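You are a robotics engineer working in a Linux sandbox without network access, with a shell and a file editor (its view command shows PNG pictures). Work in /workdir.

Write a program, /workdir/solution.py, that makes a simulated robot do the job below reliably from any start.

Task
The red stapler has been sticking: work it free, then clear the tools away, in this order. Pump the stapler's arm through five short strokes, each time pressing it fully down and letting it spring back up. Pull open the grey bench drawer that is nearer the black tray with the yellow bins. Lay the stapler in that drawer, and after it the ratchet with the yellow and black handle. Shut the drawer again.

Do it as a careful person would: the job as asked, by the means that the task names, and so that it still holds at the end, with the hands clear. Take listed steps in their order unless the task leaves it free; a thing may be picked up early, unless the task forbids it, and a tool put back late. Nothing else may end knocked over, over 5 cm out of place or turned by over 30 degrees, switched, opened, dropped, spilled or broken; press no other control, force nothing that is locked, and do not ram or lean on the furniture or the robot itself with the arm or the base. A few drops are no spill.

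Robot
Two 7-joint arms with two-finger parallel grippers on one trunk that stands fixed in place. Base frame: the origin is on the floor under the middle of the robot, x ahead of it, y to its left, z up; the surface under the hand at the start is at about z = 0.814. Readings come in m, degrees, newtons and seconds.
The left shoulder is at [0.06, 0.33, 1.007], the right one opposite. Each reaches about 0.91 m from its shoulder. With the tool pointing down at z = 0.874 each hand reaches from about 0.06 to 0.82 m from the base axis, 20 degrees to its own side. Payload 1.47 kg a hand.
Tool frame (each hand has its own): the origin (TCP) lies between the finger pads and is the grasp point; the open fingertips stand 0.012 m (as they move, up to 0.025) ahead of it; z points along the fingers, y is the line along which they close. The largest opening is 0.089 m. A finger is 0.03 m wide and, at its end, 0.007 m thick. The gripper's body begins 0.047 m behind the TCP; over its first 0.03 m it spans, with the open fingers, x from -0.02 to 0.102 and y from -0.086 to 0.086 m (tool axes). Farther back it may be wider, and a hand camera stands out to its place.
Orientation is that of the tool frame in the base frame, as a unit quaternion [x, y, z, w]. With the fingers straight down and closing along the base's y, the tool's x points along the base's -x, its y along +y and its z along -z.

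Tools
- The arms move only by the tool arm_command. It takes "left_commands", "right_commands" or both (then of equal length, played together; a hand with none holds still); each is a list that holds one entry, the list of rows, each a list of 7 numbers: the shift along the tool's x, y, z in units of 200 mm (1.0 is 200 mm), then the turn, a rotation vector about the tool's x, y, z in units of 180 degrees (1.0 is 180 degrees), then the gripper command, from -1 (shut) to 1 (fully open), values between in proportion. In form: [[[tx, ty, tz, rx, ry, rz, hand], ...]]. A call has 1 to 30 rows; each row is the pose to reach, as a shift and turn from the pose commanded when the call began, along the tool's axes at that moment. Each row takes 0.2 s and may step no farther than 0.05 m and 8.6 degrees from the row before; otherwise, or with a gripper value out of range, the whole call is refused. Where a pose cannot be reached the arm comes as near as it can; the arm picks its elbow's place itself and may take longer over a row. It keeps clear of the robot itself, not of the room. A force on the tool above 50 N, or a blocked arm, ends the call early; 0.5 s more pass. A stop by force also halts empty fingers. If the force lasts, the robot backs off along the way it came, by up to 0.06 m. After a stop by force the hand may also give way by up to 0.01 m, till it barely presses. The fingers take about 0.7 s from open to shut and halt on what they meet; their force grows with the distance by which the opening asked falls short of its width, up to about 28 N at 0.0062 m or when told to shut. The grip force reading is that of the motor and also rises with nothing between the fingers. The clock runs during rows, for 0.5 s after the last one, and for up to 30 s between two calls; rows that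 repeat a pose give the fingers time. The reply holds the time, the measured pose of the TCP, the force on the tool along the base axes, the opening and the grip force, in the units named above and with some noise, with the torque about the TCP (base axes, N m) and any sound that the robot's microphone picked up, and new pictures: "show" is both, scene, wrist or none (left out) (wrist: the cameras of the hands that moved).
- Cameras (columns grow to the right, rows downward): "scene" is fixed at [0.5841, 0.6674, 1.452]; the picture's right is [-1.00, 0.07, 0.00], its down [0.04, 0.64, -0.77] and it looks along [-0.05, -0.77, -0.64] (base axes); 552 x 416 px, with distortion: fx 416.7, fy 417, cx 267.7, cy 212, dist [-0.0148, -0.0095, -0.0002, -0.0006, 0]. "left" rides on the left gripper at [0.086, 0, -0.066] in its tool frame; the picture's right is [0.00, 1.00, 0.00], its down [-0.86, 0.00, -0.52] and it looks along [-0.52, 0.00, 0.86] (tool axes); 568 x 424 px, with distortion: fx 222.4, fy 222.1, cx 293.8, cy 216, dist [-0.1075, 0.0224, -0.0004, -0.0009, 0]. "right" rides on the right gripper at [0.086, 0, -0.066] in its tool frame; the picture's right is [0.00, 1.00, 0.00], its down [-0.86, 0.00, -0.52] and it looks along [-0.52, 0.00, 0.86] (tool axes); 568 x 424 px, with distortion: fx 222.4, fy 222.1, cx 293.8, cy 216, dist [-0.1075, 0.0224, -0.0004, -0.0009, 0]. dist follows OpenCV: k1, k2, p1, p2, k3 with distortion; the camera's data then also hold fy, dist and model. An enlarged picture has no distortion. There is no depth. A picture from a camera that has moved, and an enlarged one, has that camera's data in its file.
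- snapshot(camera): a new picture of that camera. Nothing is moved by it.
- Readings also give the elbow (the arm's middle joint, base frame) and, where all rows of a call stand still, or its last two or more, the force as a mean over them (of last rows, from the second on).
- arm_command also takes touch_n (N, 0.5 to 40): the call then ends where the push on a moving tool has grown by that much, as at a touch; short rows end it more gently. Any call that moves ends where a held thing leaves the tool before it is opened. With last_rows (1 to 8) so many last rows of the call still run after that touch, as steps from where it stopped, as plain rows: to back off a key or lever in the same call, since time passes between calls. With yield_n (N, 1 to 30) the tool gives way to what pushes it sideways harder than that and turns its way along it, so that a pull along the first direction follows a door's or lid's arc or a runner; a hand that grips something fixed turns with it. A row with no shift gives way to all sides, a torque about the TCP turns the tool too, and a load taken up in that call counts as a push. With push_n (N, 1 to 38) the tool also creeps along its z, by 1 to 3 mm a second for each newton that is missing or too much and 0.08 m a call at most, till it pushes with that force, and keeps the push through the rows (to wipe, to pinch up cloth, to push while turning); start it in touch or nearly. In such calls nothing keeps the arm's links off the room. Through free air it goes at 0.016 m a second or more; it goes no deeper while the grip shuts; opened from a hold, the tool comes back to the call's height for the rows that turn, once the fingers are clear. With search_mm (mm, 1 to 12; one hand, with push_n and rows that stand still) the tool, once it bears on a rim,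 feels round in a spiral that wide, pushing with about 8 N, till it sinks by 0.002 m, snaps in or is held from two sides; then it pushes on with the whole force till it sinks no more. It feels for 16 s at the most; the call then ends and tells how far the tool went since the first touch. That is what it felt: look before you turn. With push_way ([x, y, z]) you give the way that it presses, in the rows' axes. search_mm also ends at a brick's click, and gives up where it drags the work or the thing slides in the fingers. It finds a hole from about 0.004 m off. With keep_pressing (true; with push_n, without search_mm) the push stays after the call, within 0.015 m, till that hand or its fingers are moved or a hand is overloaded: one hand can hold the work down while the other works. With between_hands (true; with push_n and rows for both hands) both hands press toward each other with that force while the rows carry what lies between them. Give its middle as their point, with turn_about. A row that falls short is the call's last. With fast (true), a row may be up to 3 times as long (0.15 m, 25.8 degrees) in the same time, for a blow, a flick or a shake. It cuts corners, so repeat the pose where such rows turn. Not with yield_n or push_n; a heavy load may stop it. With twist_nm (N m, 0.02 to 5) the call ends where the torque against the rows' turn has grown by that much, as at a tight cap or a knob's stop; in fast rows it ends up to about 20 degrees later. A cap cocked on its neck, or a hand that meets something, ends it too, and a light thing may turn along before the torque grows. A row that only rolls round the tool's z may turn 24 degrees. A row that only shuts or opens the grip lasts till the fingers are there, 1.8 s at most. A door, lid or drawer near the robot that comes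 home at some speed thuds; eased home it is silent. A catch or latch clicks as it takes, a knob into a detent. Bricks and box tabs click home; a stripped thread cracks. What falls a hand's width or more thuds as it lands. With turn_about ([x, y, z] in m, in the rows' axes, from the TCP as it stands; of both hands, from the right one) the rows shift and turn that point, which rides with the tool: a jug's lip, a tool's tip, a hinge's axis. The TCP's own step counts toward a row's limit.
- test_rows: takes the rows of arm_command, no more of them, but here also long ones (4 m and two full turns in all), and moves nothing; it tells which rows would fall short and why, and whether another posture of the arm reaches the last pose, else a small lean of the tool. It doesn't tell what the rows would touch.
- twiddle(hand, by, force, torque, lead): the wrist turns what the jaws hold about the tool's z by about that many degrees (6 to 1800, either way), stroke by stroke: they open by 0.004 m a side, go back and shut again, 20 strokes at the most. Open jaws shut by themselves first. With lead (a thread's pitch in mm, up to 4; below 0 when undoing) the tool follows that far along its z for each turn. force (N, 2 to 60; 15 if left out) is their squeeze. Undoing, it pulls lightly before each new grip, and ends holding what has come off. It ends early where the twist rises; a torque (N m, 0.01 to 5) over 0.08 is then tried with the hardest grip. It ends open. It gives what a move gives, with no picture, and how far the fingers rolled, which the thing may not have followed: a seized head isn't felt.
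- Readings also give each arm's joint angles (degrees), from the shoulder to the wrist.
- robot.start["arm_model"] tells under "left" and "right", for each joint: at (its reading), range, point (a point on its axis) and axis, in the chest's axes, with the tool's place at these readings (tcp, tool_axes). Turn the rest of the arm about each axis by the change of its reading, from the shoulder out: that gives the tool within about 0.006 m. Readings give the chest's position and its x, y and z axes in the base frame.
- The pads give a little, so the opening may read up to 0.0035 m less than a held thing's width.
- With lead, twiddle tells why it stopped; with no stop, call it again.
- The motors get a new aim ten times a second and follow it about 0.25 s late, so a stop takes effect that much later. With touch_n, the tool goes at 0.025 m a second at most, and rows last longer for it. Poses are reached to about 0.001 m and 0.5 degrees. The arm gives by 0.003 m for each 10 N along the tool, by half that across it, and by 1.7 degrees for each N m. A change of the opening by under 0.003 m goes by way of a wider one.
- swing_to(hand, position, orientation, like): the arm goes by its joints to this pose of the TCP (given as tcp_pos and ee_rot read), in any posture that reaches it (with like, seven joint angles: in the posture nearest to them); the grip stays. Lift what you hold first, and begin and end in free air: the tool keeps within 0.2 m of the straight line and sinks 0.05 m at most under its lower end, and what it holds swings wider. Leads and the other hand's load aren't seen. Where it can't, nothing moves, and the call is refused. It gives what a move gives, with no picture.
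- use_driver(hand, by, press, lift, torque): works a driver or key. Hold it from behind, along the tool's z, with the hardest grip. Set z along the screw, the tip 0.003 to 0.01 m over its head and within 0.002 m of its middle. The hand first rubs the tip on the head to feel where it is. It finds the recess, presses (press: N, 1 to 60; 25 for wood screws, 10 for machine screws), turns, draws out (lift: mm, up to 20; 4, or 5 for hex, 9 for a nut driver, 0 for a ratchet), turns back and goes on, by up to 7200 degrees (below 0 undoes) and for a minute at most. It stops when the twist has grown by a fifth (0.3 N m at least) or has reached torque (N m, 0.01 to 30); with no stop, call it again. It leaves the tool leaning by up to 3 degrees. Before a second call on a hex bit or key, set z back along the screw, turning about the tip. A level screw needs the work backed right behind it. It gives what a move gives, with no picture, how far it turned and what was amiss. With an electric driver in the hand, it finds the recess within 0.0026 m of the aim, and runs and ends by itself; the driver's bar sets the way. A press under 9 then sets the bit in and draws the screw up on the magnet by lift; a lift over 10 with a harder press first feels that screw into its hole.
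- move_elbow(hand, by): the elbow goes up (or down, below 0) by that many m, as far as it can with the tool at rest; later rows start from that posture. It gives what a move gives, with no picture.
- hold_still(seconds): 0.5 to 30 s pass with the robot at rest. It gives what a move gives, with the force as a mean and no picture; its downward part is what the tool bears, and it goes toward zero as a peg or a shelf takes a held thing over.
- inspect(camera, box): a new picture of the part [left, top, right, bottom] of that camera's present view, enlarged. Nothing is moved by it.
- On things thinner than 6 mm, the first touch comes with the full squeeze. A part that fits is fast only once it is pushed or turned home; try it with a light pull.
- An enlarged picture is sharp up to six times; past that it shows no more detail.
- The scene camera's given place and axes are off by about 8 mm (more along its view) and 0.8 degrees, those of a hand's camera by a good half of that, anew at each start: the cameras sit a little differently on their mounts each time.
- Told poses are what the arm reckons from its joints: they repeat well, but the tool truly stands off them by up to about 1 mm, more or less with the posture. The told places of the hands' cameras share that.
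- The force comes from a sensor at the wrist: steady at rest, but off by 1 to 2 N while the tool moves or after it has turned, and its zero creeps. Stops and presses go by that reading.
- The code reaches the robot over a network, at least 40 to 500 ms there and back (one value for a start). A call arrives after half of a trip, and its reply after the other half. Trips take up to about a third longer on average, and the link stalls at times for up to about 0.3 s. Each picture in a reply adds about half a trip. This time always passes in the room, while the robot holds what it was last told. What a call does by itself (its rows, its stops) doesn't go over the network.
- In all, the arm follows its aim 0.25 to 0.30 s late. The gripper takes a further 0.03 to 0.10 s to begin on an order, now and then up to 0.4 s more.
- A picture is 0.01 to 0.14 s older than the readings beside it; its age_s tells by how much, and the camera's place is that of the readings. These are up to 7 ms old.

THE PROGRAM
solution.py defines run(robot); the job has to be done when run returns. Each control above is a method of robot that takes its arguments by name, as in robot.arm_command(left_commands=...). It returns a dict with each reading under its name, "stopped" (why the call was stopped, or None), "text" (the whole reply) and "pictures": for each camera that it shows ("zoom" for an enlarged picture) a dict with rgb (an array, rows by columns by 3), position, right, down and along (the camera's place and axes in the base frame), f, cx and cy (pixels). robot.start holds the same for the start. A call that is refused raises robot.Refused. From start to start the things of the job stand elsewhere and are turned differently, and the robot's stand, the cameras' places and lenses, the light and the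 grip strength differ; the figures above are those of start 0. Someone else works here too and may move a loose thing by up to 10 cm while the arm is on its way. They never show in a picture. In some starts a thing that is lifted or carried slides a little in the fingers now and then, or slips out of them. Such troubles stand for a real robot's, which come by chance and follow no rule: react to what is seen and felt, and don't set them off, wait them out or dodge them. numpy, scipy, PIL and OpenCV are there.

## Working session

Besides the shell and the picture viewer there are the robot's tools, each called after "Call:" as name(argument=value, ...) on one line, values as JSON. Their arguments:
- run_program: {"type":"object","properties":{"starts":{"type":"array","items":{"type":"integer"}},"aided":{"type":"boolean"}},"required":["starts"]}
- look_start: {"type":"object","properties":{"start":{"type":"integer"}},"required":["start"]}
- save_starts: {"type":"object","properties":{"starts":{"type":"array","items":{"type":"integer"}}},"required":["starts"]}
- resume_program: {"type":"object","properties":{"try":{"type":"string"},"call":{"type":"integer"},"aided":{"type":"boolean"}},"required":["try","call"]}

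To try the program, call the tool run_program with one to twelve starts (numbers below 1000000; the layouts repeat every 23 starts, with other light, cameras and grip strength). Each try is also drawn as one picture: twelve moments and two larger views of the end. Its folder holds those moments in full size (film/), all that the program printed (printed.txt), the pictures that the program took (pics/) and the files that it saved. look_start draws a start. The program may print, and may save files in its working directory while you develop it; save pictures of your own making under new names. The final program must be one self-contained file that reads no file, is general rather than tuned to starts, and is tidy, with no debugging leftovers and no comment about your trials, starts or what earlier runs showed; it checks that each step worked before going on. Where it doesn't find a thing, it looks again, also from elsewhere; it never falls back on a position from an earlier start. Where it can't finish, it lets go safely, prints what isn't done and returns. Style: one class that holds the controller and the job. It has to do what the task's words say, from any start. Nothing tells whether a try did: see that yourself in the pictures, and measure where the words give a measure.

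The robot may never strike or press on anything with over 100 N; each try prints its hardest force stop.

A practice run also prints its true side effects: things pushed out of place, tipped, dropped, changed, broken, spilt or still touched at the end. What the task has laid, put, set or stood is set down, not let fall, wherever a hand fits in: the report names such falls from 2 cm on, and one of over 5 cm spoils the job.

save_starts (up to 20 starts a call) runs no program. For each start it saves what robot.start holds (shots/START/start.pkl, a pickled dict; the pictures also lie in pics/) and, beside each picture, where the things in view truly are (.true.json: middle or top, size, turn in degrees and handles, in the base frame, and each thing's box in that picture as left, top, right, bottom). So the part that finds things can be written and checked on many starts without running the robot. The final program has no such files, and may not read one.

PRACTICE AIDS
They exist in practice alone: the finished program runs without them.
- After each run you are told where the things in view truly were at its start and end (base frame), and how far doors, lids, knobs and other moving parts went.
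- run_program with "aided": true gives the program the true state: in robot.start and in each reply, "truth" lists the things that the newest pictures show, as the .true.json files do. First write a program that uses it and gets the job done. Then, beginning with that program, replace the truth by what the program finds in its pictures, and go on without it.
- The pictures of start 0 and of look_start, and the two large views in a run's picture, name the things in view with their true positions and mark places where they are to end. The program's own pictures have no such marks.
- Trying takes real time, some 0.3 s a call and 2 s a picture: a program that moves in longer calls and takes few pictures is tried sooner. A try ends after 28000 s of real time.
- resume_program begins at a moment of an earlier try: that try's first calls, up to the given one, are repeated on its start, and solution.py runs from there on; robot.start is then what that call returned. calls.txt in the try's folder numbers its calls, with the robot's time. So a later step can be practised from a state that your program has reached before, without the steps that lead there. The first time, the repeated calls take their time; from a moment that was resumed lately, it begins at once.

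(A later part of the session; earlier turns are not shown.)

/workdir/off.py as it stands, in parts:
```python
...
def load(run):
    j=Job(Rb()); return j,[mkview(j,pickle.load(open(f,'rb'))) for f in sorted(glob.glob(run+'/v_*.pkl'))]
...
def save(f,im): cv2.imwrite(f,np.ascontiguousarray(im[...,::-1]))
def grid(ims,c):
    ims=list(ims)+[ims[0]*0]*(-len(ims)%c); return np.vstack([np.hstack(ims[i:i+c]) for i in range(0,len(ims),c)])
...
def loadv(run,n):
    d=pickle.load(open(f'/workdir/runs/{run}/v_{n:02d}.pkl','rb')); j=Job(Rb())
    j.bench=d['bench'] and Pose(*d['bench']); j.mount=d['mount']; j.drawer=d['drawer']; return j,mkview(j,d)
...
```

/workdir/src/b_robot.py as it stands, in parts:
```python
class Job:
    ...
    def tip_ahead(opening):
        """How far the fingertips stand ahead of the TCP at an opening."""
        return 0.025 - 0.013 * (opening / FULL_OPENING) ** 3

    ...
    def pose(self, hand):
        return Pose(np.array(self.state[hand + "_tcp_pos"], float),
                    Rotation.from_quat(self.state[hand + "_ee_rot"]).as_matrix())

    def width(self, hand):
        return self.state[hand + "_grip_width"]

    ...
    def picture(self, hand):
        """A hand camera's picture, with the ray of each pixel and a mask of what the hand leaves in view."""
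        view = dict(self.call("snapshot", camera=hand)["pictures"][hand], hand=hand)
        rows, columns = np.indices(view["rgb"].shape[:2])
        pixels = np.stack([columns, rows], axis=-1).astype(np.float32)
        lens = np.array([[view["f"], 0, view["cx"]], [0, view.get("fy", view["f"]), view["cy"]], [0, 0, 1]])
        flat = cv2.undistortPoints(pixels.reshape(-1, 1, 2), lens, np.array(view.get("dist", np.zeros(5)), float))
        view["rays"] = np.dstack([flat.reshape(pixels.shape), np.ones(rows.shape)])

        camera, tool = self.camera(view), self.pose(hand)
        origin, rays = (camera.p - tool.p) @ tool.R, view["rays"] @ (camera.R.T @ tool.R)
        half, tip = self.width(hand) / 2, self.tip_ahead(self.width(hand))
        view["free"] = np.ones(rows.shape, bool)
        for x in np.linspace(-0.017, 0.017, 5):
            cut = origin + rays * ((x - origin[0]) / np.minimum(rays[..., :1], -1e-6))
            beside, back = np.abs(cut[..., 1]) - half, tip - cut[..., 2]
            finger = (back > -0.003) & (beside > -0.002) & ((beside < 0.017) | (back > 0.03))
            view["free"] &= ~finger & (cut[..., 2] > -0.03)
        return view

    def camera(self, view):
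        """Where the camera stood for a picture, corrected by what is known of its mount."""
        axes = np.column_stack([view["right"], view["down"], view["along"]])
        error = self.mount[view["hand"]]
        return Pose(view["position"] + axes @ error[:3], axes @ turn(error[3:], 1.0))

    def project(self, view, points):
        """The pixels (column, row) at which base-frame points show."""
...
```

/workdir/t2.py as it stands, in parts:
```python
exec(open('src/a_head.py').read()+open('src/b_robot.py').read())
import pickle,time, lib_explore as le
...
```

```bash
cd /workdir && cat src/f_drawer.py src/g_stow.py src/h_job.py src/z_run.py
```

```text
    # ------------------------------------------------------------------ the drawer

    def on_handle(self, grip, out, back=0.0):
        """The hand's pose on the handle of the drawer that far out, or backed off from it along the fingers."""
        return Pose(self.to_base(grip.p + out * Y - back * grip.R[..., 2]), self.bench.R @ grip.R)

    def plan_pull(self):
        """The grip on the handle that opens the drawer widest, and how wide that is."""
        tilt, lean, flip, along = combos(range(35, 61, 5), (-30, -15, 0, 15, 30), (1, -1), (-0.025, 0, 0.025))
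        R = turn(X, -np.radians(tilt)) @ turn(Y, np.radians(lean)) @ turn(UP, flip * np.pi / 2 - np.pi / 2) @ turn(X, np.pi)
        grips = Grip(along[:, None] * X + HANDLE_Z * UP - 0.006 * R[..., 2], R, HANDLE_OPENING)
        corners = combos((-PANEL_HALF, PANEL_HALF), [PANEL_OUT], [HANDLE_Z]).T
        widest, going, last = np.zeros(len(R)), np.ones(len(R), bool), None
        cost = np.abs(tilt - 50) + 0.7 * np.abs(lean) + 200 * np.abs(along)
        for out in np.linspace(0, WIDE_OPEN, 59):
            for back in (0.06, 0.0):
                joints, spare, room = self.assess(DRAWER_HAND, self.on_handle(grips, out, back), HANDLE_OPENING, out)
                going &= (spare > 0.004) & (room > 0.004)
            going &= last is None or np.abs(joints - last).max(axis=1) < 20
            going &= box_distance(self.to_base(corners + out * Y), ROBOT_PLATE).min() > 0.004
            widest[going], last = out, joints
            cost += going * 0.02 * (np.maximum(25 - joints[:, 5], 0) + np.maximum(np.abs(joints[:, 6]) - 130, 0))
        best = np.argmin(cost - 1000 * widest)
        if widest[best] < 0.18:
            raise self.Trouble("the drawer can't be pulled far enough from here")
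        return Grip(grips.p[best], R[best], HANDLE_OPENING), widest[best]

    def spot_handle(self, view, reach):
        """How far out the handle's bright bar shows against the dark drawer front, or None."""
        step, half = 0.0005, 32
        outs = self.drawer + np.arange(-reach, reach, step)
        points = outs[:, None, None] * Y + np.linspace(-0.05, 0.05, 21)[:, None] * X + HANDLE_Z * UP
        layers = np.dstack([self.brightness(view), view["free"]])
        light, seen = np.moveaxis(self.sample(layers, self.project(view, self.to_base(points))), -1, 0)
        profile = (light * seen).sum(axis=1) / (seen.sum(axis=1) + 1e-6)
        middle, beside = [ndimage.uniform_filter1d(profile, size) for size in (half, half // 3)]
        ridge = middle[half:-half] - np.maximum(beside[:-2 * half], beside[2 * half:])
        ridge *= ndimage.minimum_filter1d(seen.mean(axis=1), 2 * half)[half:-half] > 0.3
        return outs[half + ridge.argmax()] if ridge.max() > 0.25 else None

    def face_handle(self):
        """Stand before the handle and see how far out the drawer is. The first sight is of the shut drawer."""
        if self.opening[DRAWER_HAND] != HANDLE_OPENING:
            self.set_fingers(DRAWER_HAND, HANDLE_OPENING)
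        for back in (0.06, 0.10, 0.15):
            self.travel(DRAWER_HAND, self.on_handle(self.handle_grip, self.drawer, back))
            out = self.spot_handle(self.picture(DRAWER_HAND), back)
            if out is not None:
                self.handle_bias = out if self.handle_bias is None else self.handle_bias
                self.drawer = max(out - self.handle_bias, 0.0)
                return
        raise self.Trouble("the drawer's handle is nowhere to be seen")

    def slide_drawer(self, goal):
        """Take the handle, bring the drawer to that opening, let go, and look where it has stayed."""
        hand, grip = DRAWER_HAND, self.handle_grip
        self.park(TOOL_HAND)
        self.face_handle()
        self.move(hand, self.on_handle(grip, self.drawer, 0.04))
        if not self.move(hand, self.on_handle(grip, self.drawer), 0.005, touch_n=6)["stopped"]:
            self.set_fingers(hand, 0.0)
            if abs(self.width(hand) - HANDLE_THICK) < 0.005:
                ease = (1 - np.cos(np.linspace(0, np.pi, 28)[1:])) / 2
                self.follow(hand, [self.on_handle(grip, out) for out in self.drawer + ease * (max(goal, 0.008) - self.drawer)])
                if goal == 0 and not self.state["stopped"]:
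                    self.move(hand, self.on_handle(grip, -0.012), 0.0008, touch_n=10)
                self.drawer = max((self.to_bench(self.pose(hand).p) - grip.p)[1], 0.0)
            self.set_fingers(hand, HANDLE_OPENING)
        self.shift(hand, -0.06 * self.pose(hand).R[:, 2], 0.015)
        self.face_handle()

    def open_drawer(self):
        self.handle_grip, widest = self.plan_pull()
        self.slide_drawer(widest)
        if self.drawer < widest - 0.025:
            raise self.Trouble("the drawer did not come far enough out")
        self.park(DRAWER_HAND)

    def shut_drawer(self):
        self.slide_drawer(0.0)
        if self.drawer > 0.003:
            raise self.Trouble("the drawer did not go home")

    # ------------------------------------------------------------------ laying the tools in the drawer

    def map_floor(self, views):
        """For each cell of the drawer's floor, how far it is from what lies there (below 0 inside a thing)."""
        cells = MAP_CORNER + MAP_CELL * np.stack(np.meshgrid(np.arange(240), np.arange(250)), axis=-1)
        cells = np.dstack([cells, np.full(cells.shape[:2], FLOOR_Z)])
        known, taken = np.zeros((2,) + cells.shape[:2], bool)
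        for view in views:
            pixels, eye = self.project(view, self.to_base(cells)), self.to_bench(self.camera(view).p)
            seen = self.sample(view["free"], pixels) > 0.99
            for height in (FLOOR_Z, RIM_Z, CARCASS[0][0][2], TOP_Z):
                u, n, _ = np.moveaxis(cells + (eye - cells) * (height - FLOOR_Z) / (eye[2] - FLOOR_Z), -1, 0)
                seen &= n > FRONT_N if height > RIM_Z else (np.abs(u) < FLOOR_HALF) & (n < self.drawer + PANEL_IN)
            seen = ndimage.binary_erosion(seen, iterations=5)
            nearest = ndimage.distance_transform_edt(~seen, return_distances=False, return_indices=True)
            colour = self.sample(cv2.GaussianBlur(view["rgb"], (0, 0), 0.8), pixels)[tuple(nearest)]
            ground = cv2.medianBlur(colour.astype(np.uint8), 41)
            unlike = np.log(colour + 15) - np.log(ground + 15.0)
            sharp = np.minimum(np.abs(unlike), np.abs(unlike - cv2.GaussianBlur(unlike, (0, 0), 2.5))).max(axis=2)
            taken |= seen & ((sharp > 0.07) | (np.abs(unlike).max(axis=2) > 0.45))
            known |= seen
        patches, _ = ndimage.label(ndimage.binary_closing(taken, iterations=3))
        taken = (patches > 0) & (np.bincount(patches.ravel())[patches] > 20)
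        taken[0, 0] = True
        apart = MAP_CELL * (ndimage.distance_transform_edt(~taken) - ndimage.distance_transform_edt(taken))
        return np.where(ndimage.binary_dilation(known, iterations=5), apart, np.minimum(apart, 0.009))

    def grips(self, kind):
        """The ways to take a tool where it lies, one for each lean along it: (cost, grip, wrist angle)."""
        place = self.places[kind]
        width = size_as_it_lies(kind, place.roll)[1] if place.roll else kind.grip_width
        gaps = (0.002, 0.007, 0.012) if kind is STAPLER else (0.0015,)
        lean, flip, side, x, gap = combos(range(-50, 51, 10), (0, np.pi), range(-24, 25, 6), kind.grips, gaps)
        R = turn(X, np.radians(side)) @ turn(UP, flip) @ turn(Y, np.radians(lean)) @ turn(X, np.pi)
        best = {}
        for play, price in ((0.028, 0.0), (0.014, 0.5)):
            opening = min(width + play, FULL_OPENING)
            height = gap + np.max([np.abs(R[:, 2]) @ [0.014, wide / 2 + 0.006, self.tip_ahead(wide)]
                                   for wide in (width, opening)], axis=0)
            ahead = (kind.grip_height - height) / R[:, 2, 2]
            p = x[:, None] * X + kind.grip_height * UP - ahead[:, None] * R[..., 2]
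            bite = self.tip_ahead(width) - ahead + 0.007 * np.abs(np.tan(np.radians(lean)))
            cost = (price + (lean / 30) ** 2 + (side / 10) ** 2 + ((x - kind.grips[0]) / 0.02) ** 2 + 80 * gap
                    + 200 * np.maximum(0.013 - bite, 0))
            left = np.flatnonzero(bite > 0.005)
            for lift in (0.07, 0.035, 0.0):
                poses = self.hand_at(place, Grip(p[left], R[left], opening), lift)
                joints, spare, room = self.assess(TOOL_HAND, poses, opening, touching=kind)
                cost[left] += 40 * np.maximum(0.01 - np.minimum(spare, room), 0)
                left, wrists = [values[(spare > 0.001) & (room > 0.002)] for values in (left, joints[:, 6])]
            for i, wrist in zip(left, wrists):
                if cost[i] < best.get((lean[i], flip[i]), [np.inf])[0]:
                    best[lean[i], flip[i]] = cost[i], Grip(p[i], R[i], opening), wrist
        return sorted(best.values(), key=lambda entry: entry[0])

    @staticmethod
    def entry(kind, spots):
        """Where tools come down past the bench's edge, to go lengthwise from there to spots on the floor."""
        way = turn(UP, spots.yaw)[..., 0]
        under = FRONT_N + 0.02 - placed(box_points(kind, spots.roll), spots)[..., 1].min(axis=-1)
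        return spots._replace(p=spots.p + way * (np.maximum(under, 0) / (way[..., 1] + 1e-9))[..., None])

    def free_spots(self, kind):
        """Places for a tool on the drawer's floor, with a cost for what already lies at or near each."""
        roll = self.places[kind].roll
        u, n, z, yaw = combos(np.arange(-0.18, 0.19, 0.02), np.arange(-0.09, self.drawer - 0.08, 0.007), [FLOOR_Z],
                              np.radians(np.arange(0, 360, 15)))
        spots = Place(np.column_stack([u, n, z]), yaw, roll)
        entries, size = self.entry(kind, spots), size_as_it_lies(kind, roll)
        fits = np.ones(len(u), bool)
        for u, n, _ in (np.moveaxis(placed(box_points(kind, roll), at), -1, 0) for at in (spots, entries)):
            fits &= ((np.abs(u) < FLOOR_HALF - 0.012) & (n < self.drawer + PANEL_IN - 0.015) & (n > -0.165)).all(axis=1)
        slide = np.linalg.norm(entries.p - spots.p, axis=1)[fits]
        spots = Place(spots.p[fits], yaw[fits], roll)
        body = combos(np.linspace(-0.5, 0.5, 15), np.linspace(-0.5, 0.5, 4), [0.5]).T * size
        fingers = combos(np.linspace(-1, 1, 5), (-1, 1), [0]).T * [0.02, kind.grip_width / 2 + 0.012, 0]
        points = placed(np.vstack([body, fingers + kind.grips[0] * X]), spots)
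        cells = np.round((points[..., :2] - MAP_CORNER) / MAP_CELL).astype(int)
        apart = self.floor_map[cells[..., 1], cells[..., 0]]
        for other in self.places.keys() - {kind}:
            apart = np.minimum(apart, 3 * (self.distance_to(other, points) - 0.012))
        return spots, 20 * (np.maximum(1 - apart / 0.012, 0) ** 2).mean(axis=1) + 10 * slide

    def options(self, kind):
        """The ways to lay a tool in the drawer, the best first: (cost, grip, spot)."""
        spots, crowding = self.free_spots(kind)
        entries, grips = self.entry(kind, spots), self.grips(kind)
        opening = (kind.size[2] if spots.roll else kind.grip_width) + 0.012
        best, chosen = np.full(len(crowding), np.inf), np.zeros(len(crowding), int)
        for number, (price, grip, wrist) in enumerate(grips):
            cost = crowding + price
            left = np.flatnonzero(cost < np.minimum(best, best.min(initial=30) + 2))
            for at, lift in ((spots, 0.0), (entries, 0.09), (spots, 0.035), (entries, 0.15), (entries, 0.22)):
                poses = self.hand_at(Place(at.p[left], at.yaw[left]), grip, lift)
                joints, spare, room = self.assess(TOOL_HAND, poses, opening, holding=kind)
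                cost[left] += (30 * np.maximum(0.015 - np.minimum(spare, room), 0)
                               + 0.1 * ((joints[:, 6] - wrist) / 120) ** 2)
                left = left[(spare > 0.002) & (room > 0.004) & (cost[left] < best[left])]
            best[left], chosen[left] = cost[left], number
        return [(best[i], grips[chosen[i]][1], Place(spots.p[i], spots.yaw[i], spots.roll))
                for i in np.argsort(best)[:600] if np.isfinite(best[i])]

    def leaving_room(self, options, kind, later):
        """A tool's options, ranked with the best that each one leaves for the tool that comes later."""
        others = self.options(later) if later in self.places else []
        if not others:
            return options

        def spine(tool, spot):
            return placed(np.linspace(-0.42, 0.42, 7)[:, None] * tool.size[0] * X, spot)

        costs, spines = np.array([other[0] for other in others]), np.array([spine(later, other[2]) for other in others])

        def total(option):
            apart = np.linalg.norm(spines[:, :, None] - spine(kind, option[2]), axis=-1).min(axis=(1, 2))
            return option[0] + (costs + 400 * np.maximum(0.07 - apart, 0)).min()

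        return sorted(options, key=total)

    def plan_carry(self, kind, grip, spot):
        """Stations (u, n, z, yaw) for a tool on its way to a spot: low, and over the bench or the drawer throughout."""
        place, entry = self.places[kind], self.entry(kind, spot)
        gate = place.p[:2] if place.p[2] == FLOOR_Z else [np.clip(place.p[0], -0.18, 0.18), FRONT_N - 0.02]
        swivel = wrap(spot.yaw - place.yaw)
        for lift, swivel, early in itertools.product((0.035, 0.06, 0.095, 0.14),
                                                     (swivel, swivel - np.copysign(2 * np.pi, swivel)), (0.5, 1, 0)):
            height, yaw = place.p[2] + lift, place.yaw + swivel
            stations = np.array([[*place.p[:2], place.p[2] + 0.015, place.yaw], [*place.p[:2], height, place.yaw],
                                 [*gate, height, place.yaw + early * swivel], [*entry.p[:2], height, yaw],
                                 [*entry.p[:2], FLOOR_Z + 0.035, yaw], [*spot.p[:2], FLOOR_Z + 0.035, yaw]])
            way, body = self.through(stations, 0.02), box_points(kind, place.roll)
            if self.clearance(placed(body, self.through(stations[1:4], 0.02)), self.drawer).min() < 0.015:
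                continue
            gaps = [self.distance_to(other, placed(body, way)).min(axis=1) for other in self.places.keys() - {kind}]
            if any(gap.min() < min(0.015, gap[0], gap[-1]) for gap in gaps):
                continue
            joints, spare, room = self.assess(TOOL_HAND, self.hand_at(way, grip), kind.grip_width, holding=kind)
            if spare.min() > 0 and room.min() > 0.002 and np.abs(np.diff(joints, axis=0)).max() < 40:
                return stations
        return None

    @staticmethod
    def through(stations, step):
        """Places at short steps along a row of stations (u, n, z, yaw)."""
        legs = [np.linspace(a, b, int(max(np.linalg.norm(b[:3] - a[:3]) / step, abs(b[3] - a[3]) / 0.12)) + 2)[1:]
                for a, b in zip(stations, stations[1:])]
        steps = np.vstack([stations[:1], *legs])
        return Place(steps[:, :3], steps[:, 3])

    def plan_stowing(self, kind, later):
        options = self.options(kind)
        for _, grip, spot in self.leaving_room(options, kind, later)[:150]:
            stations = self.plan_carry(kind, grip, spot)
            if stations is not None:
                return grip, spot, stations
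        raise self.Trouble(f"the hand can't take the {kind.name} from where it lies to the drawer")

    def holds(self):
        return self.opening[TOOL_HAND] == 0 and self.width(TOOL_HAND) > 0.006

    def pick_up(self, kind, grip):
        self.set_fingers(TOOL_HAND, grip.opening)
        place = self.line_up(kind, grip, 0.07)
        goal = self.hand_at(place, grip)
        self.move(TOOL_HAND, goal, 0.005, touch_n=5)
        if self.is_at(TOOL_HAND, goal):
            self.set_fingers(TOOL_HAND, 0.0)
            if self.holds() and (place.roll or abs(self.width(TOOL_HAND) - kind.grip_width) < 0.007):
                self.lifted.add(kind)
                return
            self.set_fingers(TOOL_HAND, grip.opening)
        self.move(TOOL_HAND, self.hand_at(place, grip, 0.07), 0.015)
        raise self.Trouble(f"the fingers did not get round the {kind.name}")

    def carry(self, grip, stations, step):
        """Take the hand along stations; tells whether it got to the last one."""
        poses = [Pose(*pose) for pose in zip(*self.hand_at(self.through(stations, step), grip))]
        return not self.follow(TOOL_HAND, poses)["stopped"] and self.is_at(TOOL_HAND, poses[-1], 0.012)

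    def set_down(self, depth):
        """Lower what the hand holds till it bears, about that far down, and let go of it."""
        floor = self.pose(TOOL_HAND).p[2] - depth
        for force in (4, 9):
            above = self.pose(TOOL_HAND).p[2] - floor
            if above > 0.004:
                self.shift(TOOL_HAND, -(above + 0.012) * UP, 0.003, touch_n=force)
        self.set_fingers(TOOL_HAND, min(self.width(TOOL_HAND) + 0.012, FULL_OPENING))

    def stow(self, kind, later=None):
        if self.floor_map is None:
            self.floor_map = self.map_floor([self.look_at(TOOL_HAND, [u, self.drawer / 2 - 0.06, FLOOR_Z], 0.38, 10, roll)
                                             for u, roll in ((-0.08, -60), (0.06, 0))])
        self.find(kind)
        grip, spot, stations = self.plan_stowing(kind, later)
        self.pick_up(kind, grip)
        del self.places[kind]
        if not (self.carry(grip, stations[:4], 0.02) and self.carry(grip, stations[3:], 0.012) and self.holds()):
            raise self.Trouble(f"the {kind.name} did not get to the drawer")
        self.set_down(0.035)
        self.places[kind] = spot
        self.carry(grip, stations[:2:-1], 0.015)
        self.look_closely(kind)

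    # ------------------------------------------------------------------ the job

    def let_go(self):
        """Set down whatever the tool hand still holds."""
        if self.holds():
            self.set_down(self.pose(TOOL_HAND).p[2] - FLOOR_Z)
            self.shift(TOOL_HAND, 0.04 * UP, 0.012)

    def stand_clear(self):
        for hand in (DRAWER_HAND, TOOL_HAND):
            self.park(hand)

    def attempt(self, step, tries):
        """Try a step till it works; gives None, or the last thing that went wrong."""
        for _ in range(tries):
            try:
                self.let_go()
                return step()
            except (self.Trouble, self.robot.Refused) as error:
                trouble = error
        return trouble

    def run(self):
        steps = [("find the bench", self.survey, 2),
                 ("pump the stapler", self.pump, 6),
                 ("open the drawer", self.open_drawer, 3),
                 ("lay the stapler in the drawer", lambda: self.stow(STAPLER, later=RATCHET), 8),
                 ("lay the ratchet in the drawer", lambda: self.stow(RATCHET), 8),
                 ("shut the drawer", self.shut_drawer, 3)]
        for number, (_, step, tries) in enumerate(steps):
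            trouble = self.attempt(step, tries)
            if trouble:
                print(f"Stopped, since {trouble}. Not done: {'; '.join(name for name, *_ in steps[number:])}.")
                break
        trouble = self.attempt(self.stand_clear, 2)
        if trouble:
            print(f"The hands could not be taken clear: {trouble}.")


def run(robot):
    Job(robot).run()
```

```bash
cd /workdir && cat devlog.py off.py t11.py t12.py vw.py; ls runs | tail -30; ls
```

```text
import pickle, time, sys, traceback
np.set_printoptions(precision=4,suppress=True,linewidth=220)
class Dev(Job):
    n=0; k=0; tag=''
    class Trouble(Job.Trouble):
        def __init__(s,m): super().__init__(m); print('!! TROUBLE',m)
    def tp(self,name):
        T=self.truth
        if name not in T or self.bench is None: return None
        t=T[name]; c=self.to_bench(np.r_[t['centre'][:2],t['foot_top_z'][0]])
        a=turn(UP,np.radians(t['yaw']+180*(name=='stapler')))[:,0]@self.bench.R
        return c,np.arctan2(a[1],a[0]),t.get('tilt')
    def call(self, control, **a):
        self.k+=1
        try: r=super().call(control, **a)
        except self.robot.Refused as e: print('!! REFUSED',control,e); raise
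        for t in r.get('truth') or []: self.truth[t['name']]=t
        if control!='snapshot':
            h=a.get('hand') or ('left' if 'left_commands' in a else 'right')
            who=[f.name for f in traceback.extract_stack()[:-1] if f.name not in('follow','move','run','attempt','<lambda>','<module>','main')][-2:]
            p=self.pose(h).p; p=self.to_bench(p) if self.bench is not None else p
            heard=[l for l in r['text'].splitlines() if 'heard' in l]
            print(f"{self.k} t{r['t']} {h[0]} {'/'.join(who)} n{len(a.get(h+'_commands',[[]])[0])} {p} F{r[h+'_force']} M{r[h+'_wrist_torque']} w{r[h+'_grip_width']} q{np.round(r[h+'_joint angles']).astype(int).tolist()}",*heard,('STOP '+r['stopped'].replace('the force on the tool changed by as much as was asked; the commanded pose now lies on the row\'s line, as far along as the tool got','touch')[:330]) if r['stopped'] else '')
            if h=='right' and getattr(self,'inhand',None) and any(w in('carry','set_down','pick_up','test') for w in who):
                t=self.truth[self.inhand]; P=self.pose(h); print('      in hand',((np.array(t['centre'])-P.p)@P.R*1000).round(),'tilt',t['tilt'],'z',t['foot_top_z'],'arm',self.truth['stapler arm']['now'],'gf',r['right_gripper_force'])
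        return r
    def pick_up(self,kind,*a):
        self.inhand=kind.name; return super().pick_up(kind,*a)
    def picture(self,hand):
        v=super().picture(hand)
        self.tag=[f.name for f in traceback.extract_stack()[:-1]][-3:]
        pickle.dump({'pic':{k:x for k,x in v.items() if k not in('rays','free')},'truth':dict(self.truth),'pose':tuple(self.pose(hand)),'width':self.width(hand),'tag':self.tag,'bench':self.bench and tuple(self.bench),'mount':dict(self.mount),'drawer':self.drawer,'call':self.k},open(f'v_{self.n:02d}.pkl','wb')); v['no']=self.n; self.n+=1
        return v
    def recognise(self,view,kind):
        p=super().recognise(view,kind); t=self.tp(kind.name)
        print('   see',view['no'],kind.name,p and f"{p.p} {np.degrees(p.yaw):.0f} roll {p.roll:.1f} dip {p.dip:.2f} trust {self.trust[kind]:.2f}", t and (f"err {1000*(p.p-t[0]).round(4)} {np.degrees(wrap(p.yaw-t[1])):.1f}" if p else f"true {t}"))
        return p
    def spot_bench(self,v):
        r=super().spot_bench(v); print('   spot_bench %.2f'%r[0]); return r
    def fit_bench(self,v):
        r=super().fit_bench(v); print('   fit_bench',r,self.bench.p,np.degrees(np.arctan2(self.bench.R[1,1],self.bench.R[0,1])).round(2),self.mount['right']); return r
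    def spot_handle(self,v,reach):
        r=super().spot_handle(v,reach); print('   handle',v['no'],r,self.handle_bias,'was',self.drawer,'true',self.truth.get('right bench drawer',{}).get('now')); return r
    def stroke(self,*a):
        r=super().stroke(*a); print('   stroke',r); return r
    def plan_stowing(self,*a):
        t=time.process_time(); r=super().plan_stowing(*a); print('   plan',r[0].p,r[0].R[:,2],r[0].R[:,0],r[0].opening,r[1].p,np.degrees(r[1].yaw).round(),'h',r[2][1,2].round(3),'%.1fs'%(time.process_time()-t)); np.save('floor.npy',self.floor_map); return r
def run(robot):
    j=Dev(robot); j.truth={t['name']:t for t in robot.start.get('truth') or []}
    out=sys.stdout; sys.stdout=open('log.txt','w',buffering=1)
    try: j.run()
    finally: sys.stdout=out
import pickle,glob,time,sys,json
exec(''.join(open(f).read() for f in sorted(glob.glob('/workdir/src/[a-y]_*.py'))))
np.set_printoptions(precision=4,suppress=True,linewidth=200)
class Rb:
    start=pickle.load(open('/workdir/shots/0/start.pkl','rb'))
    class Refused(Exception): pass
    def snapshot(s,camera): return s.rep
def mkview(j,d):
    v=d['pic']; h=v.get('hand','right')
    j.robot.rep={'pictures':{h:v},h+'_tcp_pos':d['pose'][0],h+'_ee_rot':Rotation.from_matrix(d['pose'][1]).as_quat(),h+'_grip_width':d['width']}
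    w=Job.picture(j,h); w['truth']=d.get('truth'); w['tag']=d.get('tag'); return w
def load(run):
    j=Job(Rb()); return j,[mkview(j,pickle.load(open(f,'rb'))) for f in sorted(glob.glob(run+'/v_*.pkl'))]
def truebench(T):
    d=T['right bench drawer']; n=unit(d['axis']); return Pose(np.array(d['handles'][0])*[1,1,0]-n*d['now'],np.column_stack([np.cross(n,UP),n,UP]))
def berr(b,t): return np.r_[1000*((b.p-t.p)@t.R)[:2],np.degrees(Rotation.from_matrix(b.R@t.R.T).as_rotvec()[2])].round(2)
def save(f,im): cv2.imwrite(f,np.ascontiguousarray(im[...,::-1]))
def grid(ims,c):
    ims=list(ims)+[ims[0]*0]*(-len(ims)%c); return np.vstack([np.hstack(ims[i:i+c]) for i in range(0,len(ims),c)])
def trueplace(j,T,kind):
    t=T[kind.name]; c=j.to_bench(np.r_[t['centre'][:2],t['foot_top_z'][0]])
    a=unit(np.cross(T['stapler arm']['axis'],UP)) if kind.name=='stapler' else turn(UP,np.radians(t['yaw']))[:,0]
    a=a@j.bench.R; return Place(c,np.arctan2(a[1],a[0]),0)
def matches(j,v,kind):
    f=j.stapler_matches if kind is STAPLER else j.ratchet_matches
    return sorted([m for h in (TOP_Z,FLOOR_Z,SCALE[1,2]) for m in f(v,h)],key=lambda m:m[0])
def loadv(run,n):
    d=pickle.load(open(f'/workdir/runs/{run}/v_{n:02d}.pkl','rb')); j=Job(Rb())
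    j.bench=d['bench'] and Pose(*d['bench']); j.mount=d['mount']; j.drawer=d['drawer']; return j,mkview(j,d)
def tplace(j,T,kind):
    t=T[kind.name]; c=j.to_bench(np.r_[t['centre'][:2],t['foot_top_z'][0]])
    a=turn(UP,np.radians(t['yaw']+180*(kind is STAPLER)))[:,0]@j.bench.R
    return Place(c,np.arctan2(a[1],a[0]))
from off import *
M=np.load('floor285.npy')
def setup(s):
    j=Job(Rb()); T={t['name']:t for t in json.load(open(f'shots/{s}/pics/000_scene.true.json'))['things']}
    j.bench=truebench(T)
    for k in (STAPLER,RATCHET): j.places[k]=trueplace(j,T,k)
    return j
def lean(g): return round(np.degrees(np.arccos(min(1,-g.R[2,2]))))
def fmap(j): j.floor_map=ndimage.shift(M,(round((j.drawer-0.285)/MAP_CELL),0),order=0,mode='nearest')
if __name__=='__main__':
  for s in map(int,sys.argv[1:]) if sys.argv[1:] else range(23):
    j=setup(s); out=[s]; t0=time.time()
    try:
        a=j.plan_press(); out+=['press',lean(a),'x%.1f'%a.R[0,0]]
    except Job.Trouble as e: out+=[e]
    g,w=j.plan_pull(); j.drawer=w; out+=['pull',(g.R[:,2]).round(2),g.R[0,0].round(1),g.p[0].round(3),'%.3f'%w]
    fmap(j)
    for k,l in ((STAPLER,RATCHET),(RATCHET,None)):
        try:
            g,sp,st=j.plan_stowing(k,l); j.places[k]=sp
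            out+=['|',k.name[:2],lean(g),g.p[[0,2]].round(3),'%.3f'%g.opening,sp.p[:2].round(3),round(np.degrees(sp.yaw)),'h%.3f'%(st[1,2]-TOP_Z),'sw%d'%np.degrees(st[-1,3]-st[0,3]),'sl%.2f'%np.linalg.norm(st[-1]-st[-2])]
        except Job.Trouble as e: out+=[e]
    print(*out,'%.0fs'%(time.time()-t0),flush=True)
from off import *
ims=[]
for a in sys.argv[1:]:
    r,ns=a.split(':')
    for n in ns.split(','):
        j,v=loadv(r,int(n)); t=tplace(j,v['truth'],STAPLER)
        print(r,n,[('%.2f'%m,(1000*(p.p-t.p)).round()[:2].tolist(),round(np.degrees(wrap(p.yaw-t.yaw))),round(p.roll,1),round(p.dip,1)) for m,p in matches(j,v,STAPLER)[:3]])
        im=v['rgb'].copy(); im[~v['free']]=im[~v['free']]//2+np.uint8([0,0,90]); m=j.red(v); im[m^ndimage.binary_erosion(m)]=(0,255,0)
        for p in j.project(v,j.to_base(placed(j.cap_points(0,0),t))): cv2.circle(im,tuple(p.round().astype(int).tolist()),1,(0,255,255))
        ims.append(im)
save('pics/a.png',grid(ims,3))
import sys,pickle,numpy as np,cv2
# vw.py cols scale run:no,no ...
ims=[]
for a in sys.argv[3:]:
    r,ns=a.split(':')
    for n in ns.split(','):
        im=pickle.load(open(f'/workdir/runs/{r}/v_{int(n):02d}.pkl','rb'))['pic']['rgb'].copy(); cv2.putText(im,f'{r} {n}',(5,18),0,0.6,(0,255,0),2); ims.append(cv2.resize(im,None,fx=float(sys.argv[2]),fy=float(sys.argv[2]),interpolation=cv2.INTER_AREA))
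c=int(sys.argv[1]); ims+=[ims[0]*0]*(-len(ims)%c)
cv2.imwrite('/workdir/pics/a.png',np.vstack([np.hstack(ims[i:i+c]) for i in range(0,len(ims),c)])[...,::-1])
003_start0
004_start0
005_start10
005_start13
005_start2
005_start20
005_start21
005_start5
006_start0
007_start0
008_start10
008_start13
008_start20
008_start21
008_start3
008_start4
__pycache__
devlog.py
floor285.npy
lib_explore.py
m2.py
mk.sh
mont.py
mounts.pkl
off.py
pics
rep.sh
runs
shots
solution.py
src
src_v0
start0
t1.py
t10.py
t11.py
t12.py
t2.py
t3.py
t4.py
t5.py
t6.py
t7.py
t8.py
t9.py
tab.py
tools.py
vw.py
```

```bash
cd /workdir && cat > t13.py <<'E'
from off import *
import collections
rows=[]
for f in sorted(glob.glob('runs/*/v_*.pkl')):
    d=pickle.load(open(f,'rb'))
    rows.append((round(d['width'],3),d['pic'].get('hand'),f[5:],d.get('tag',[''])[-1]))
by=collections.defaultdict(list)
for r in rows: by[(r[0],r[1])].append(r[2])
for k in sorted(by,key=str): print(k,len(by[k]),by[k][-4:])
E
python3 t13.py
```

```text
(0.0, 'right') 40 ['008_start3/v_08.pkl', '008_start3/v_09.pkl', '008_start3/v_10.pkl', '008_start4/v_05.pkl']
(0.016, 'right') 1 ['007_start0/v_28.pkl']
(0.022, 'right') 1 ['007_start0/v_24.pkl']
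(0.023, 'right') 1 ['007_start0/v_20.pkl']
(0.025, 'right') 1 ['007_start0/v_16.pkl']
(0.032, 'left') 14 ['008_start3/v_11.pkl', '008_start3/v_12.pkl', '008_start3/v_24.pkl', '008_start3/v_25.pkl']
(0.038, 'right') 2 ['007_start0/v_10.pkl', '007_start0/v_13.pkl']
(0.043, 'right') 2 ['008_start3/v_19.pkl', '008_start3/v_22.pkl']
(0.044, 'right') 10 ['008_start10/v_31.pkl', '008_start10/v_33.pkl', '008_start13/v_21.pkl', '008_start13/v_24.pkl']
(0.056, 'right') 3 ['007_start0/v_15.pkl', '007_start0/v_26.pkl', '007_start0/v_27.pkl']
(0.057, 'right') 5 ['007_start0/v_18.pkl', '007_start0/v_19.pkl', '007_start0/v_22.pkl', '007_start0/v_23.pkl']
(0.066, 'right') 3 ['008_start10/v_16.pkl', '008_start13/v_17.pkl', '008_start3/v_16.pkl']
(0.068, 'right') 3 ['006_start0/v_16.pkl', '007_start0/v_09.pkl', '007_start0/v_12.pkl']
(0.088, 'right') 6 ['007_start0/v_25.pkl', '008_start3/v_13.pkl', '008_start3/v_14.pkl', '008_start3/v_15.pkl']
(0.089, 'right') 145 ['008_start4/v_07.pkl', '008_start4/v_08.pkl', '008_start4/v_09.pkl', '008_start4/v_10.pkl']
```

```bash
cd /workdir && cat > t14.py <<'E'
from off import *
ims=[]
for r,n in [('008_start3',8),('008_start3',11),('008_start10',31),('008_start13',17),('008_start4',7),('008_start3',1)]:
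    j,v=loadv(r,n)
    im=(255*(v['rgb']/255.)**0.6).astype(np.uint8); m=v['free']; im[m^ndimage.binary_erosion(m,border_value=1)]=(0,255,0)
    ims.append(im)
save('pics/a.png',grid(ims,3))
E
python3 t14.py
```

```text
(no output)
```

View /workdir/pics/a.png

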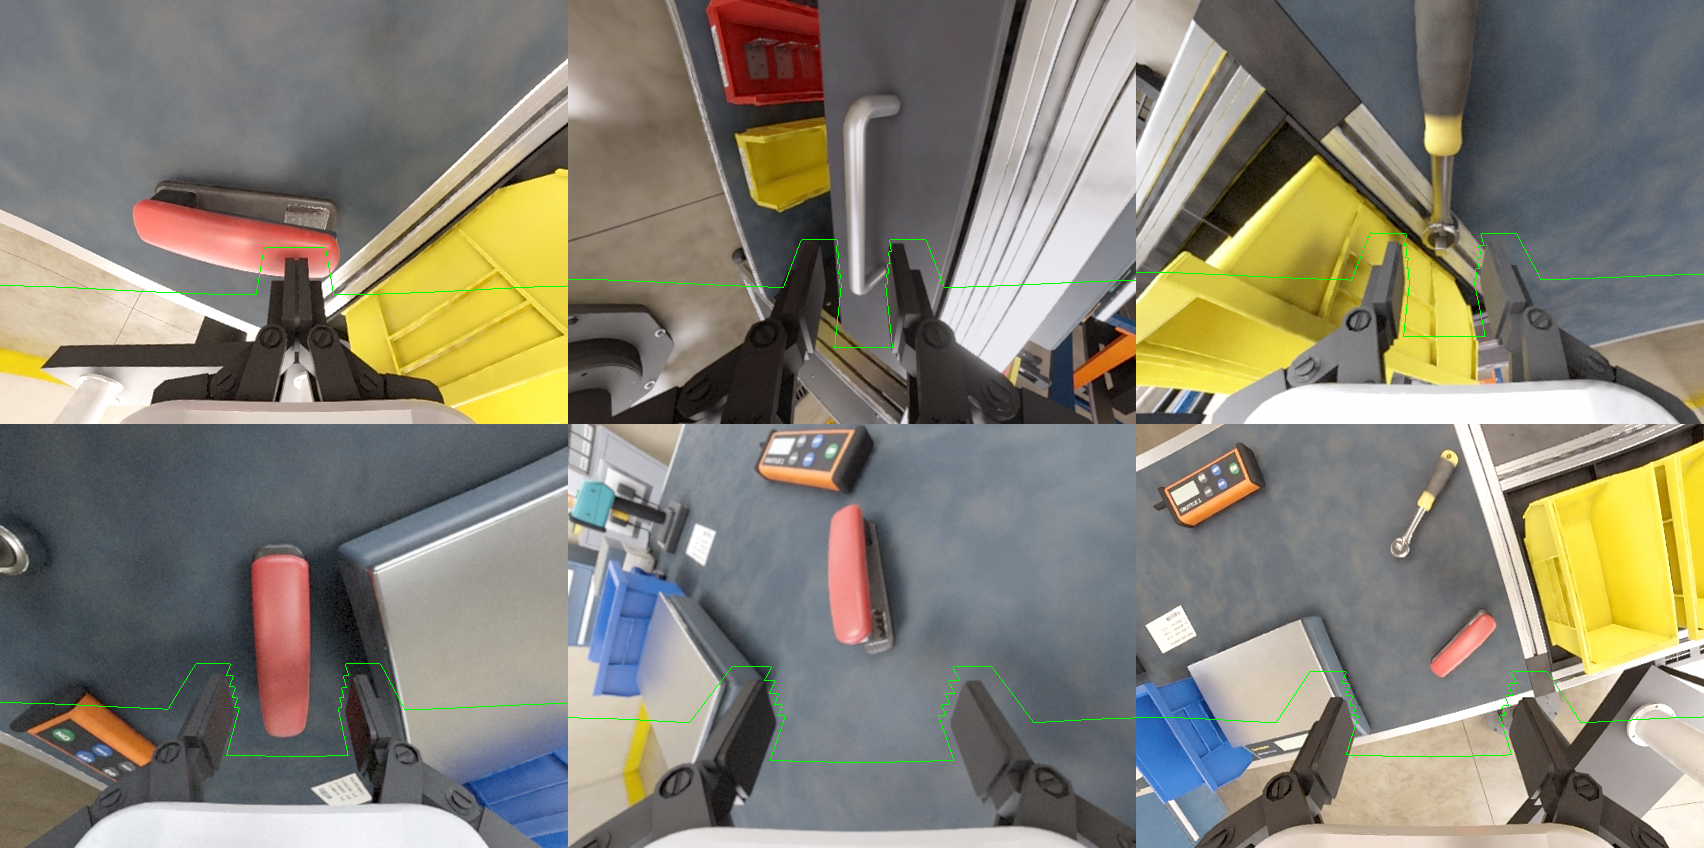

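```bash
cd /workdir && cat > t15.py <<'E'
from off import *
def back(j,v,px,x):
    h=v['hand']; cam,tool=j.camera(v),j.pose(h)
    o=(cam.p-tool.p)@tool.R; out=[]
    for c,r in px:
        ray=v['rays'][r,c]@(cam.R.T@tool.R); p=o+ray*(x-o[0])/ray[0]; out.append((1000*p[1:]).round(1).tolist())
    return out
j,v=loadv('008_start3',8); print(0,back(j,v,[(286,259),(307,259),(271,281),(323,281),(260,335),(337,335),(238,368),(352,368),(163,378),(440,380),(152,402),(445,403),(295,400)],0.015))
j,v=loadv('008_start3',11); print(32,back(j,v,[(823-568,246),(901-568,244),(802-568,269),(921-568,269),(780-568,315),(925-568,315),(748-568,332),(952-568,332),(682-568,385),(1020-568,385),(640-568,420),(1075-568,410)],0.015))
j,v=loadv('008_start13',17); print(66,back(j,v,[(224,674-424),(362,674-424),(190,705-424),(390,705-424),(152,750-424),(420,750-424),(100,792-424),(470,792-424),(25,846-424),(550,846-424),(290,803-424),(75,846-424),(505,846-424)],0.015))
j,v=loadv('008_start4',7); print(89,back(j,v,[(748-568,682-424),(978-568,682-424),(722-568,715-424),(1002-568,715-424),(660-568,780-424),(1060-568,780-424),(580-568,846-424),(1120-568,826-424),(850-568,828-424)],0.015),back(j,v,[(775-568,720-424),(952-568,715-424)],-0.015))
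j,v=loadv('008_start3',1); print(89,back(j,v,[(1328-1136,698-424),(1535-1136,698-424),(1262-1136,780-424),(1600-1136,780-424),(1195-1136,846-424),(1670-1136,846-424),(1430-1136,825-424)],0.015))
for r in sorted(glob.glob('shots/*/start.pkl'))[:28]:
    p=pickle.load(open(r,'rb'))['pictures']['right']; print(p['rgb'].shape,round(p['f']),round(p['cx']),round(p['cy']),end='; ')
E
python3 t15.py
```

```text
0 [[-4.5, 20.6], [6.8, 20.6], [-11.3, 5.0], [13.8, 5.0], [-13.3, -22.6], [16.4, -22.6], [-19.4, -35.0], [19.8, -35.0], [-44.3, -39.5], [49.1, -40.5], [-44.6, -46.5], [47.3, -47.0], [0.2, -44.4]]
32 [[-21.0, 24.2], [19.9, 26.0], [-28.2, 7.2], [26.5, 7.4], [-31.2, -17.1], [22.9, -16.8], [-40.6, -24.5], [30.9, -24.0], [-53.7, -42.5], [46.1, -42.0], [-59.3, -50.5], [58.0, -48.5]]
66 [[-32.8, 16.2], [38.9, 16.3], [-42.5, -5.7], [46.0, -5.4], [-48.3, -28.2], [49.6, -27.8], [-57.7, -43.8], [59.3, -43.4], [-67.4, -56.3], [71.6, -56.4], [2.4, -44.1], [-54.4, -56.6], [59.8, -56.6]]
89 [[-50.3, 6.6], [51.7, 6.6], [-52.6, -12.1], [53.0, -12.1], [-59.1, -37.0], [58.4, -37.1], [-65.8, -50.9], [65.1, -48.0], [-2.9, -46.2]] [[-45.8, 10.4], [49.0, 13.6]]
89 [[-45.9, -1.5], [49.0, -1.6], [-54.7, -39.4], [57.2, -39.6], [-62.1, -56.4], [65.2, -56.7], [0.7, -49.8]]
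(424, 568, 3) 222 294 216; (424, 568, 3) 222 294 216; (424, 568, 3) 222 294 216; (424, 568, 3) 222 294 216; (424, 568, 3) 222 294 216; (424, 568, 3) 222 294 216; (424, 568, 3) 222 294 216; (424, 568, 3) 222 294 216; (424, 568, 3) 222 294 216; (424, 568, 3) 222 294 216; (424, 568, 3) 222 294 216; (424, 568, 3) 222 294 216; (424, 568, 3) 222 294 216; (424, 568, 3) 222 294 216; (424, 568, 3) 222 294 216; (424, 568, 3) 222 294 216; (424, 568, 3) 222 294 216; (424, 568, 3) 222 294 216; (424, 568, 3) 222 294 216; (424, 568, 3) 222 294 216; (424, 568, 3) 222 294 216; (424, 568, 3) 222 294 216; (424, 568, 3) 222 294 216; (424, 568, 3) 222 294 216; (424, 568, 3) 222 294 216; (424, 568, 3) 222 294 216; (424, 568, 3) 222 294 216; (424, 568, 3) 222 294 216; 
```

```bash
cd /workdir && python3 - <<'E'
s=open('src/b_robot.py').read()
a=s.index("        camera, tool = self.camera(view), self.pose(hand)\n"); b=s.index("        return view\n",a)
s=s[:a]+'''        tool, half, tip = self.pose(hand), self.width(hand) / 2, self.tip_ahead(self.width(hand))
        finger = [(x, half + y, tip + z) for x in (-0.017, 0.017)
                  for y, z in ((-0.002, 0.002), (0.011, 0.002), (0.022, -0.047), (-0.002, -0.047))]
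        palm = [(0.016, y, z) for y, z in ((0, tip - 0.045), (half + 0.022, tip - 0.045), (0.078, -0.046), (0.078, -0.07), (0, -0.07))]
        hidden = np.zeros(rows.shape, np.uint8)
        for part, side in itertools.product((finger, palm), (1, -1)):
            corners = self.project(view, tool.p + (np.array(part) * [1, side, 1]) @ tool.R.T)
            cv2.fillConvexPoly(hidden, cv2.convexHull(corners.astype(np.int32)), 1)
        view["free"] = hidden == 0
'''+s[b:]
open('src/b_robot.py','w').write(s)
E
python3 t14.py; grep -c . runs/008_start20/printed.txt; grep -E "see|TROUBLE" runs/008_start20/printed.txt | head -12;  grep -E "see|TROUBLE" runs/008_start21/printed.txt | head -12
```

```text
82
   see 0 stapler [-0.1711 -0.3766  0.826 ] -99 roll 0.0 dip 0.00 trust 0.60 err [ 1.1 -0.1  0. ] 0.3
   see 0 ratchet [-0.2721 -0.2982  0.826 ] -102 roll 0.0 dip 0.00 trust 0.60 err [-1.8  0.4  0. ] -1.5
   see 1 stapler [-0.1701 -0.3771  0.826 ] -99 roll 0.0 dip 0.00 trust 0.60 err [ 2.1 -0.6  0. ] -0.5
   see 1 ratchet [-0.2706 -0.2982  0.826 ] -101 roll 0.0 dip 0.00 trust 0.60 err [-0.3  0.4  0. ] -1.0
   see 2 stapler None true (array([-0.1722, -0.3765,  0.826 ]), np.float64(-1.727266077508009), 0)
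   see 2 ratchet [-0.2728 -0.2982  0.826 ] -100 roll 0.0 dip 0.00 trust 0.60 err [-2.5  0.4  0. ] -0.5
   see 3 stapler [-0.1718 -0.3774  0.826 ] -99 roll 0.0 dip 0.00 trust 0.60 err [ 0.4 -0.9  0. ] 0.2
   see 3 ratchet [-0.2706 -0.3011  0.826 ] -100 roll 0.0 dip 0.00 trust 0.60 err [-0.3 -2.5  0. ] -0.0
   see 4 stapler [-0.1707 -0.3766  0.826 ] -99 roll 0.0 dip 0.00 trust 0.60 err [ 1.5 -0.1  0. ] 0.1
   see 5 stapler None true (array([-0.1722, -0.3765,  0.826 ]), np.float64(-1.727266077508009), 0)
!! TROUBLE the stapler is no longer where it was
   see 6 stapler [-0.1708 -0.3765  0.826 ] -99 roll 0.0 dip 0.00 trust 0.60 err [1.4 0.  0. ] 0.3
   see 0 stapler [-0.2743 -0.2777  0.826 ] -97 roll 0.0 dip 0.00 trust 0.60 err [0.3 0.  0. ] 0.1
   see 0 ratchet [-0.4197 -0.074   0.826 ] -178 roll 0.0 dip 0.00 trust 0.60 err [-0.4 -3.8  0. ] 0.5
   see 1 stapler [-0.2746 -0.2788  0.826 ] -97 roll 0.0 dip 0.00 trust 0.60 err [ 0. -1.  0.] -0.3
   see 1 ratchet [-0.4205 -0.0763  0.826 ] -178 roll 0.0 dip 0.00 trust 0.60 err [-1.2 -6.1  0. ] 1.3
   see 2 stapler None true (array([-0.2746, -0.2777,  0.826 ]), np.float64(-1.6906899024893522), 0)
   see 2 ratchet [-0.4205 -0.074   0.826 ] -178 roll 0.0 dip 0.00 trust 0.60 err [-1.2 -3.8  0. ] 0.5
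   see 3 stapler [-0.2756 -0.2781  0.826 ] -97 roll 0.0 dip 0.00 trust 0.60 err [-1.  -0.4  0. ] -0.0
   see 3 ratchet None true (array([-0.4193, -0.0702,  0.826 ]), np.float64(-3.121859889124703), 0)
   see 4 stapler [-0.2745 -0.2779  0.826 ] -96 roll 0.0 dip 0.00 trust 0.60 err [ 0.1 -0.2  0. ] 0.4
   see 5 stapler None true (array([-0.2746, -0.2777,  0.826 ]), np.float64(-1.6906899024893522), 0)
!! TROUBLE the stapler is no longer where it was
   see 6 stapler [-0.2742 -0.2782  0.826 ] -97 roll 0.0 dip 0.00 trust 0.60 err [ 0.3 -0.5  0. ] 0.1
```

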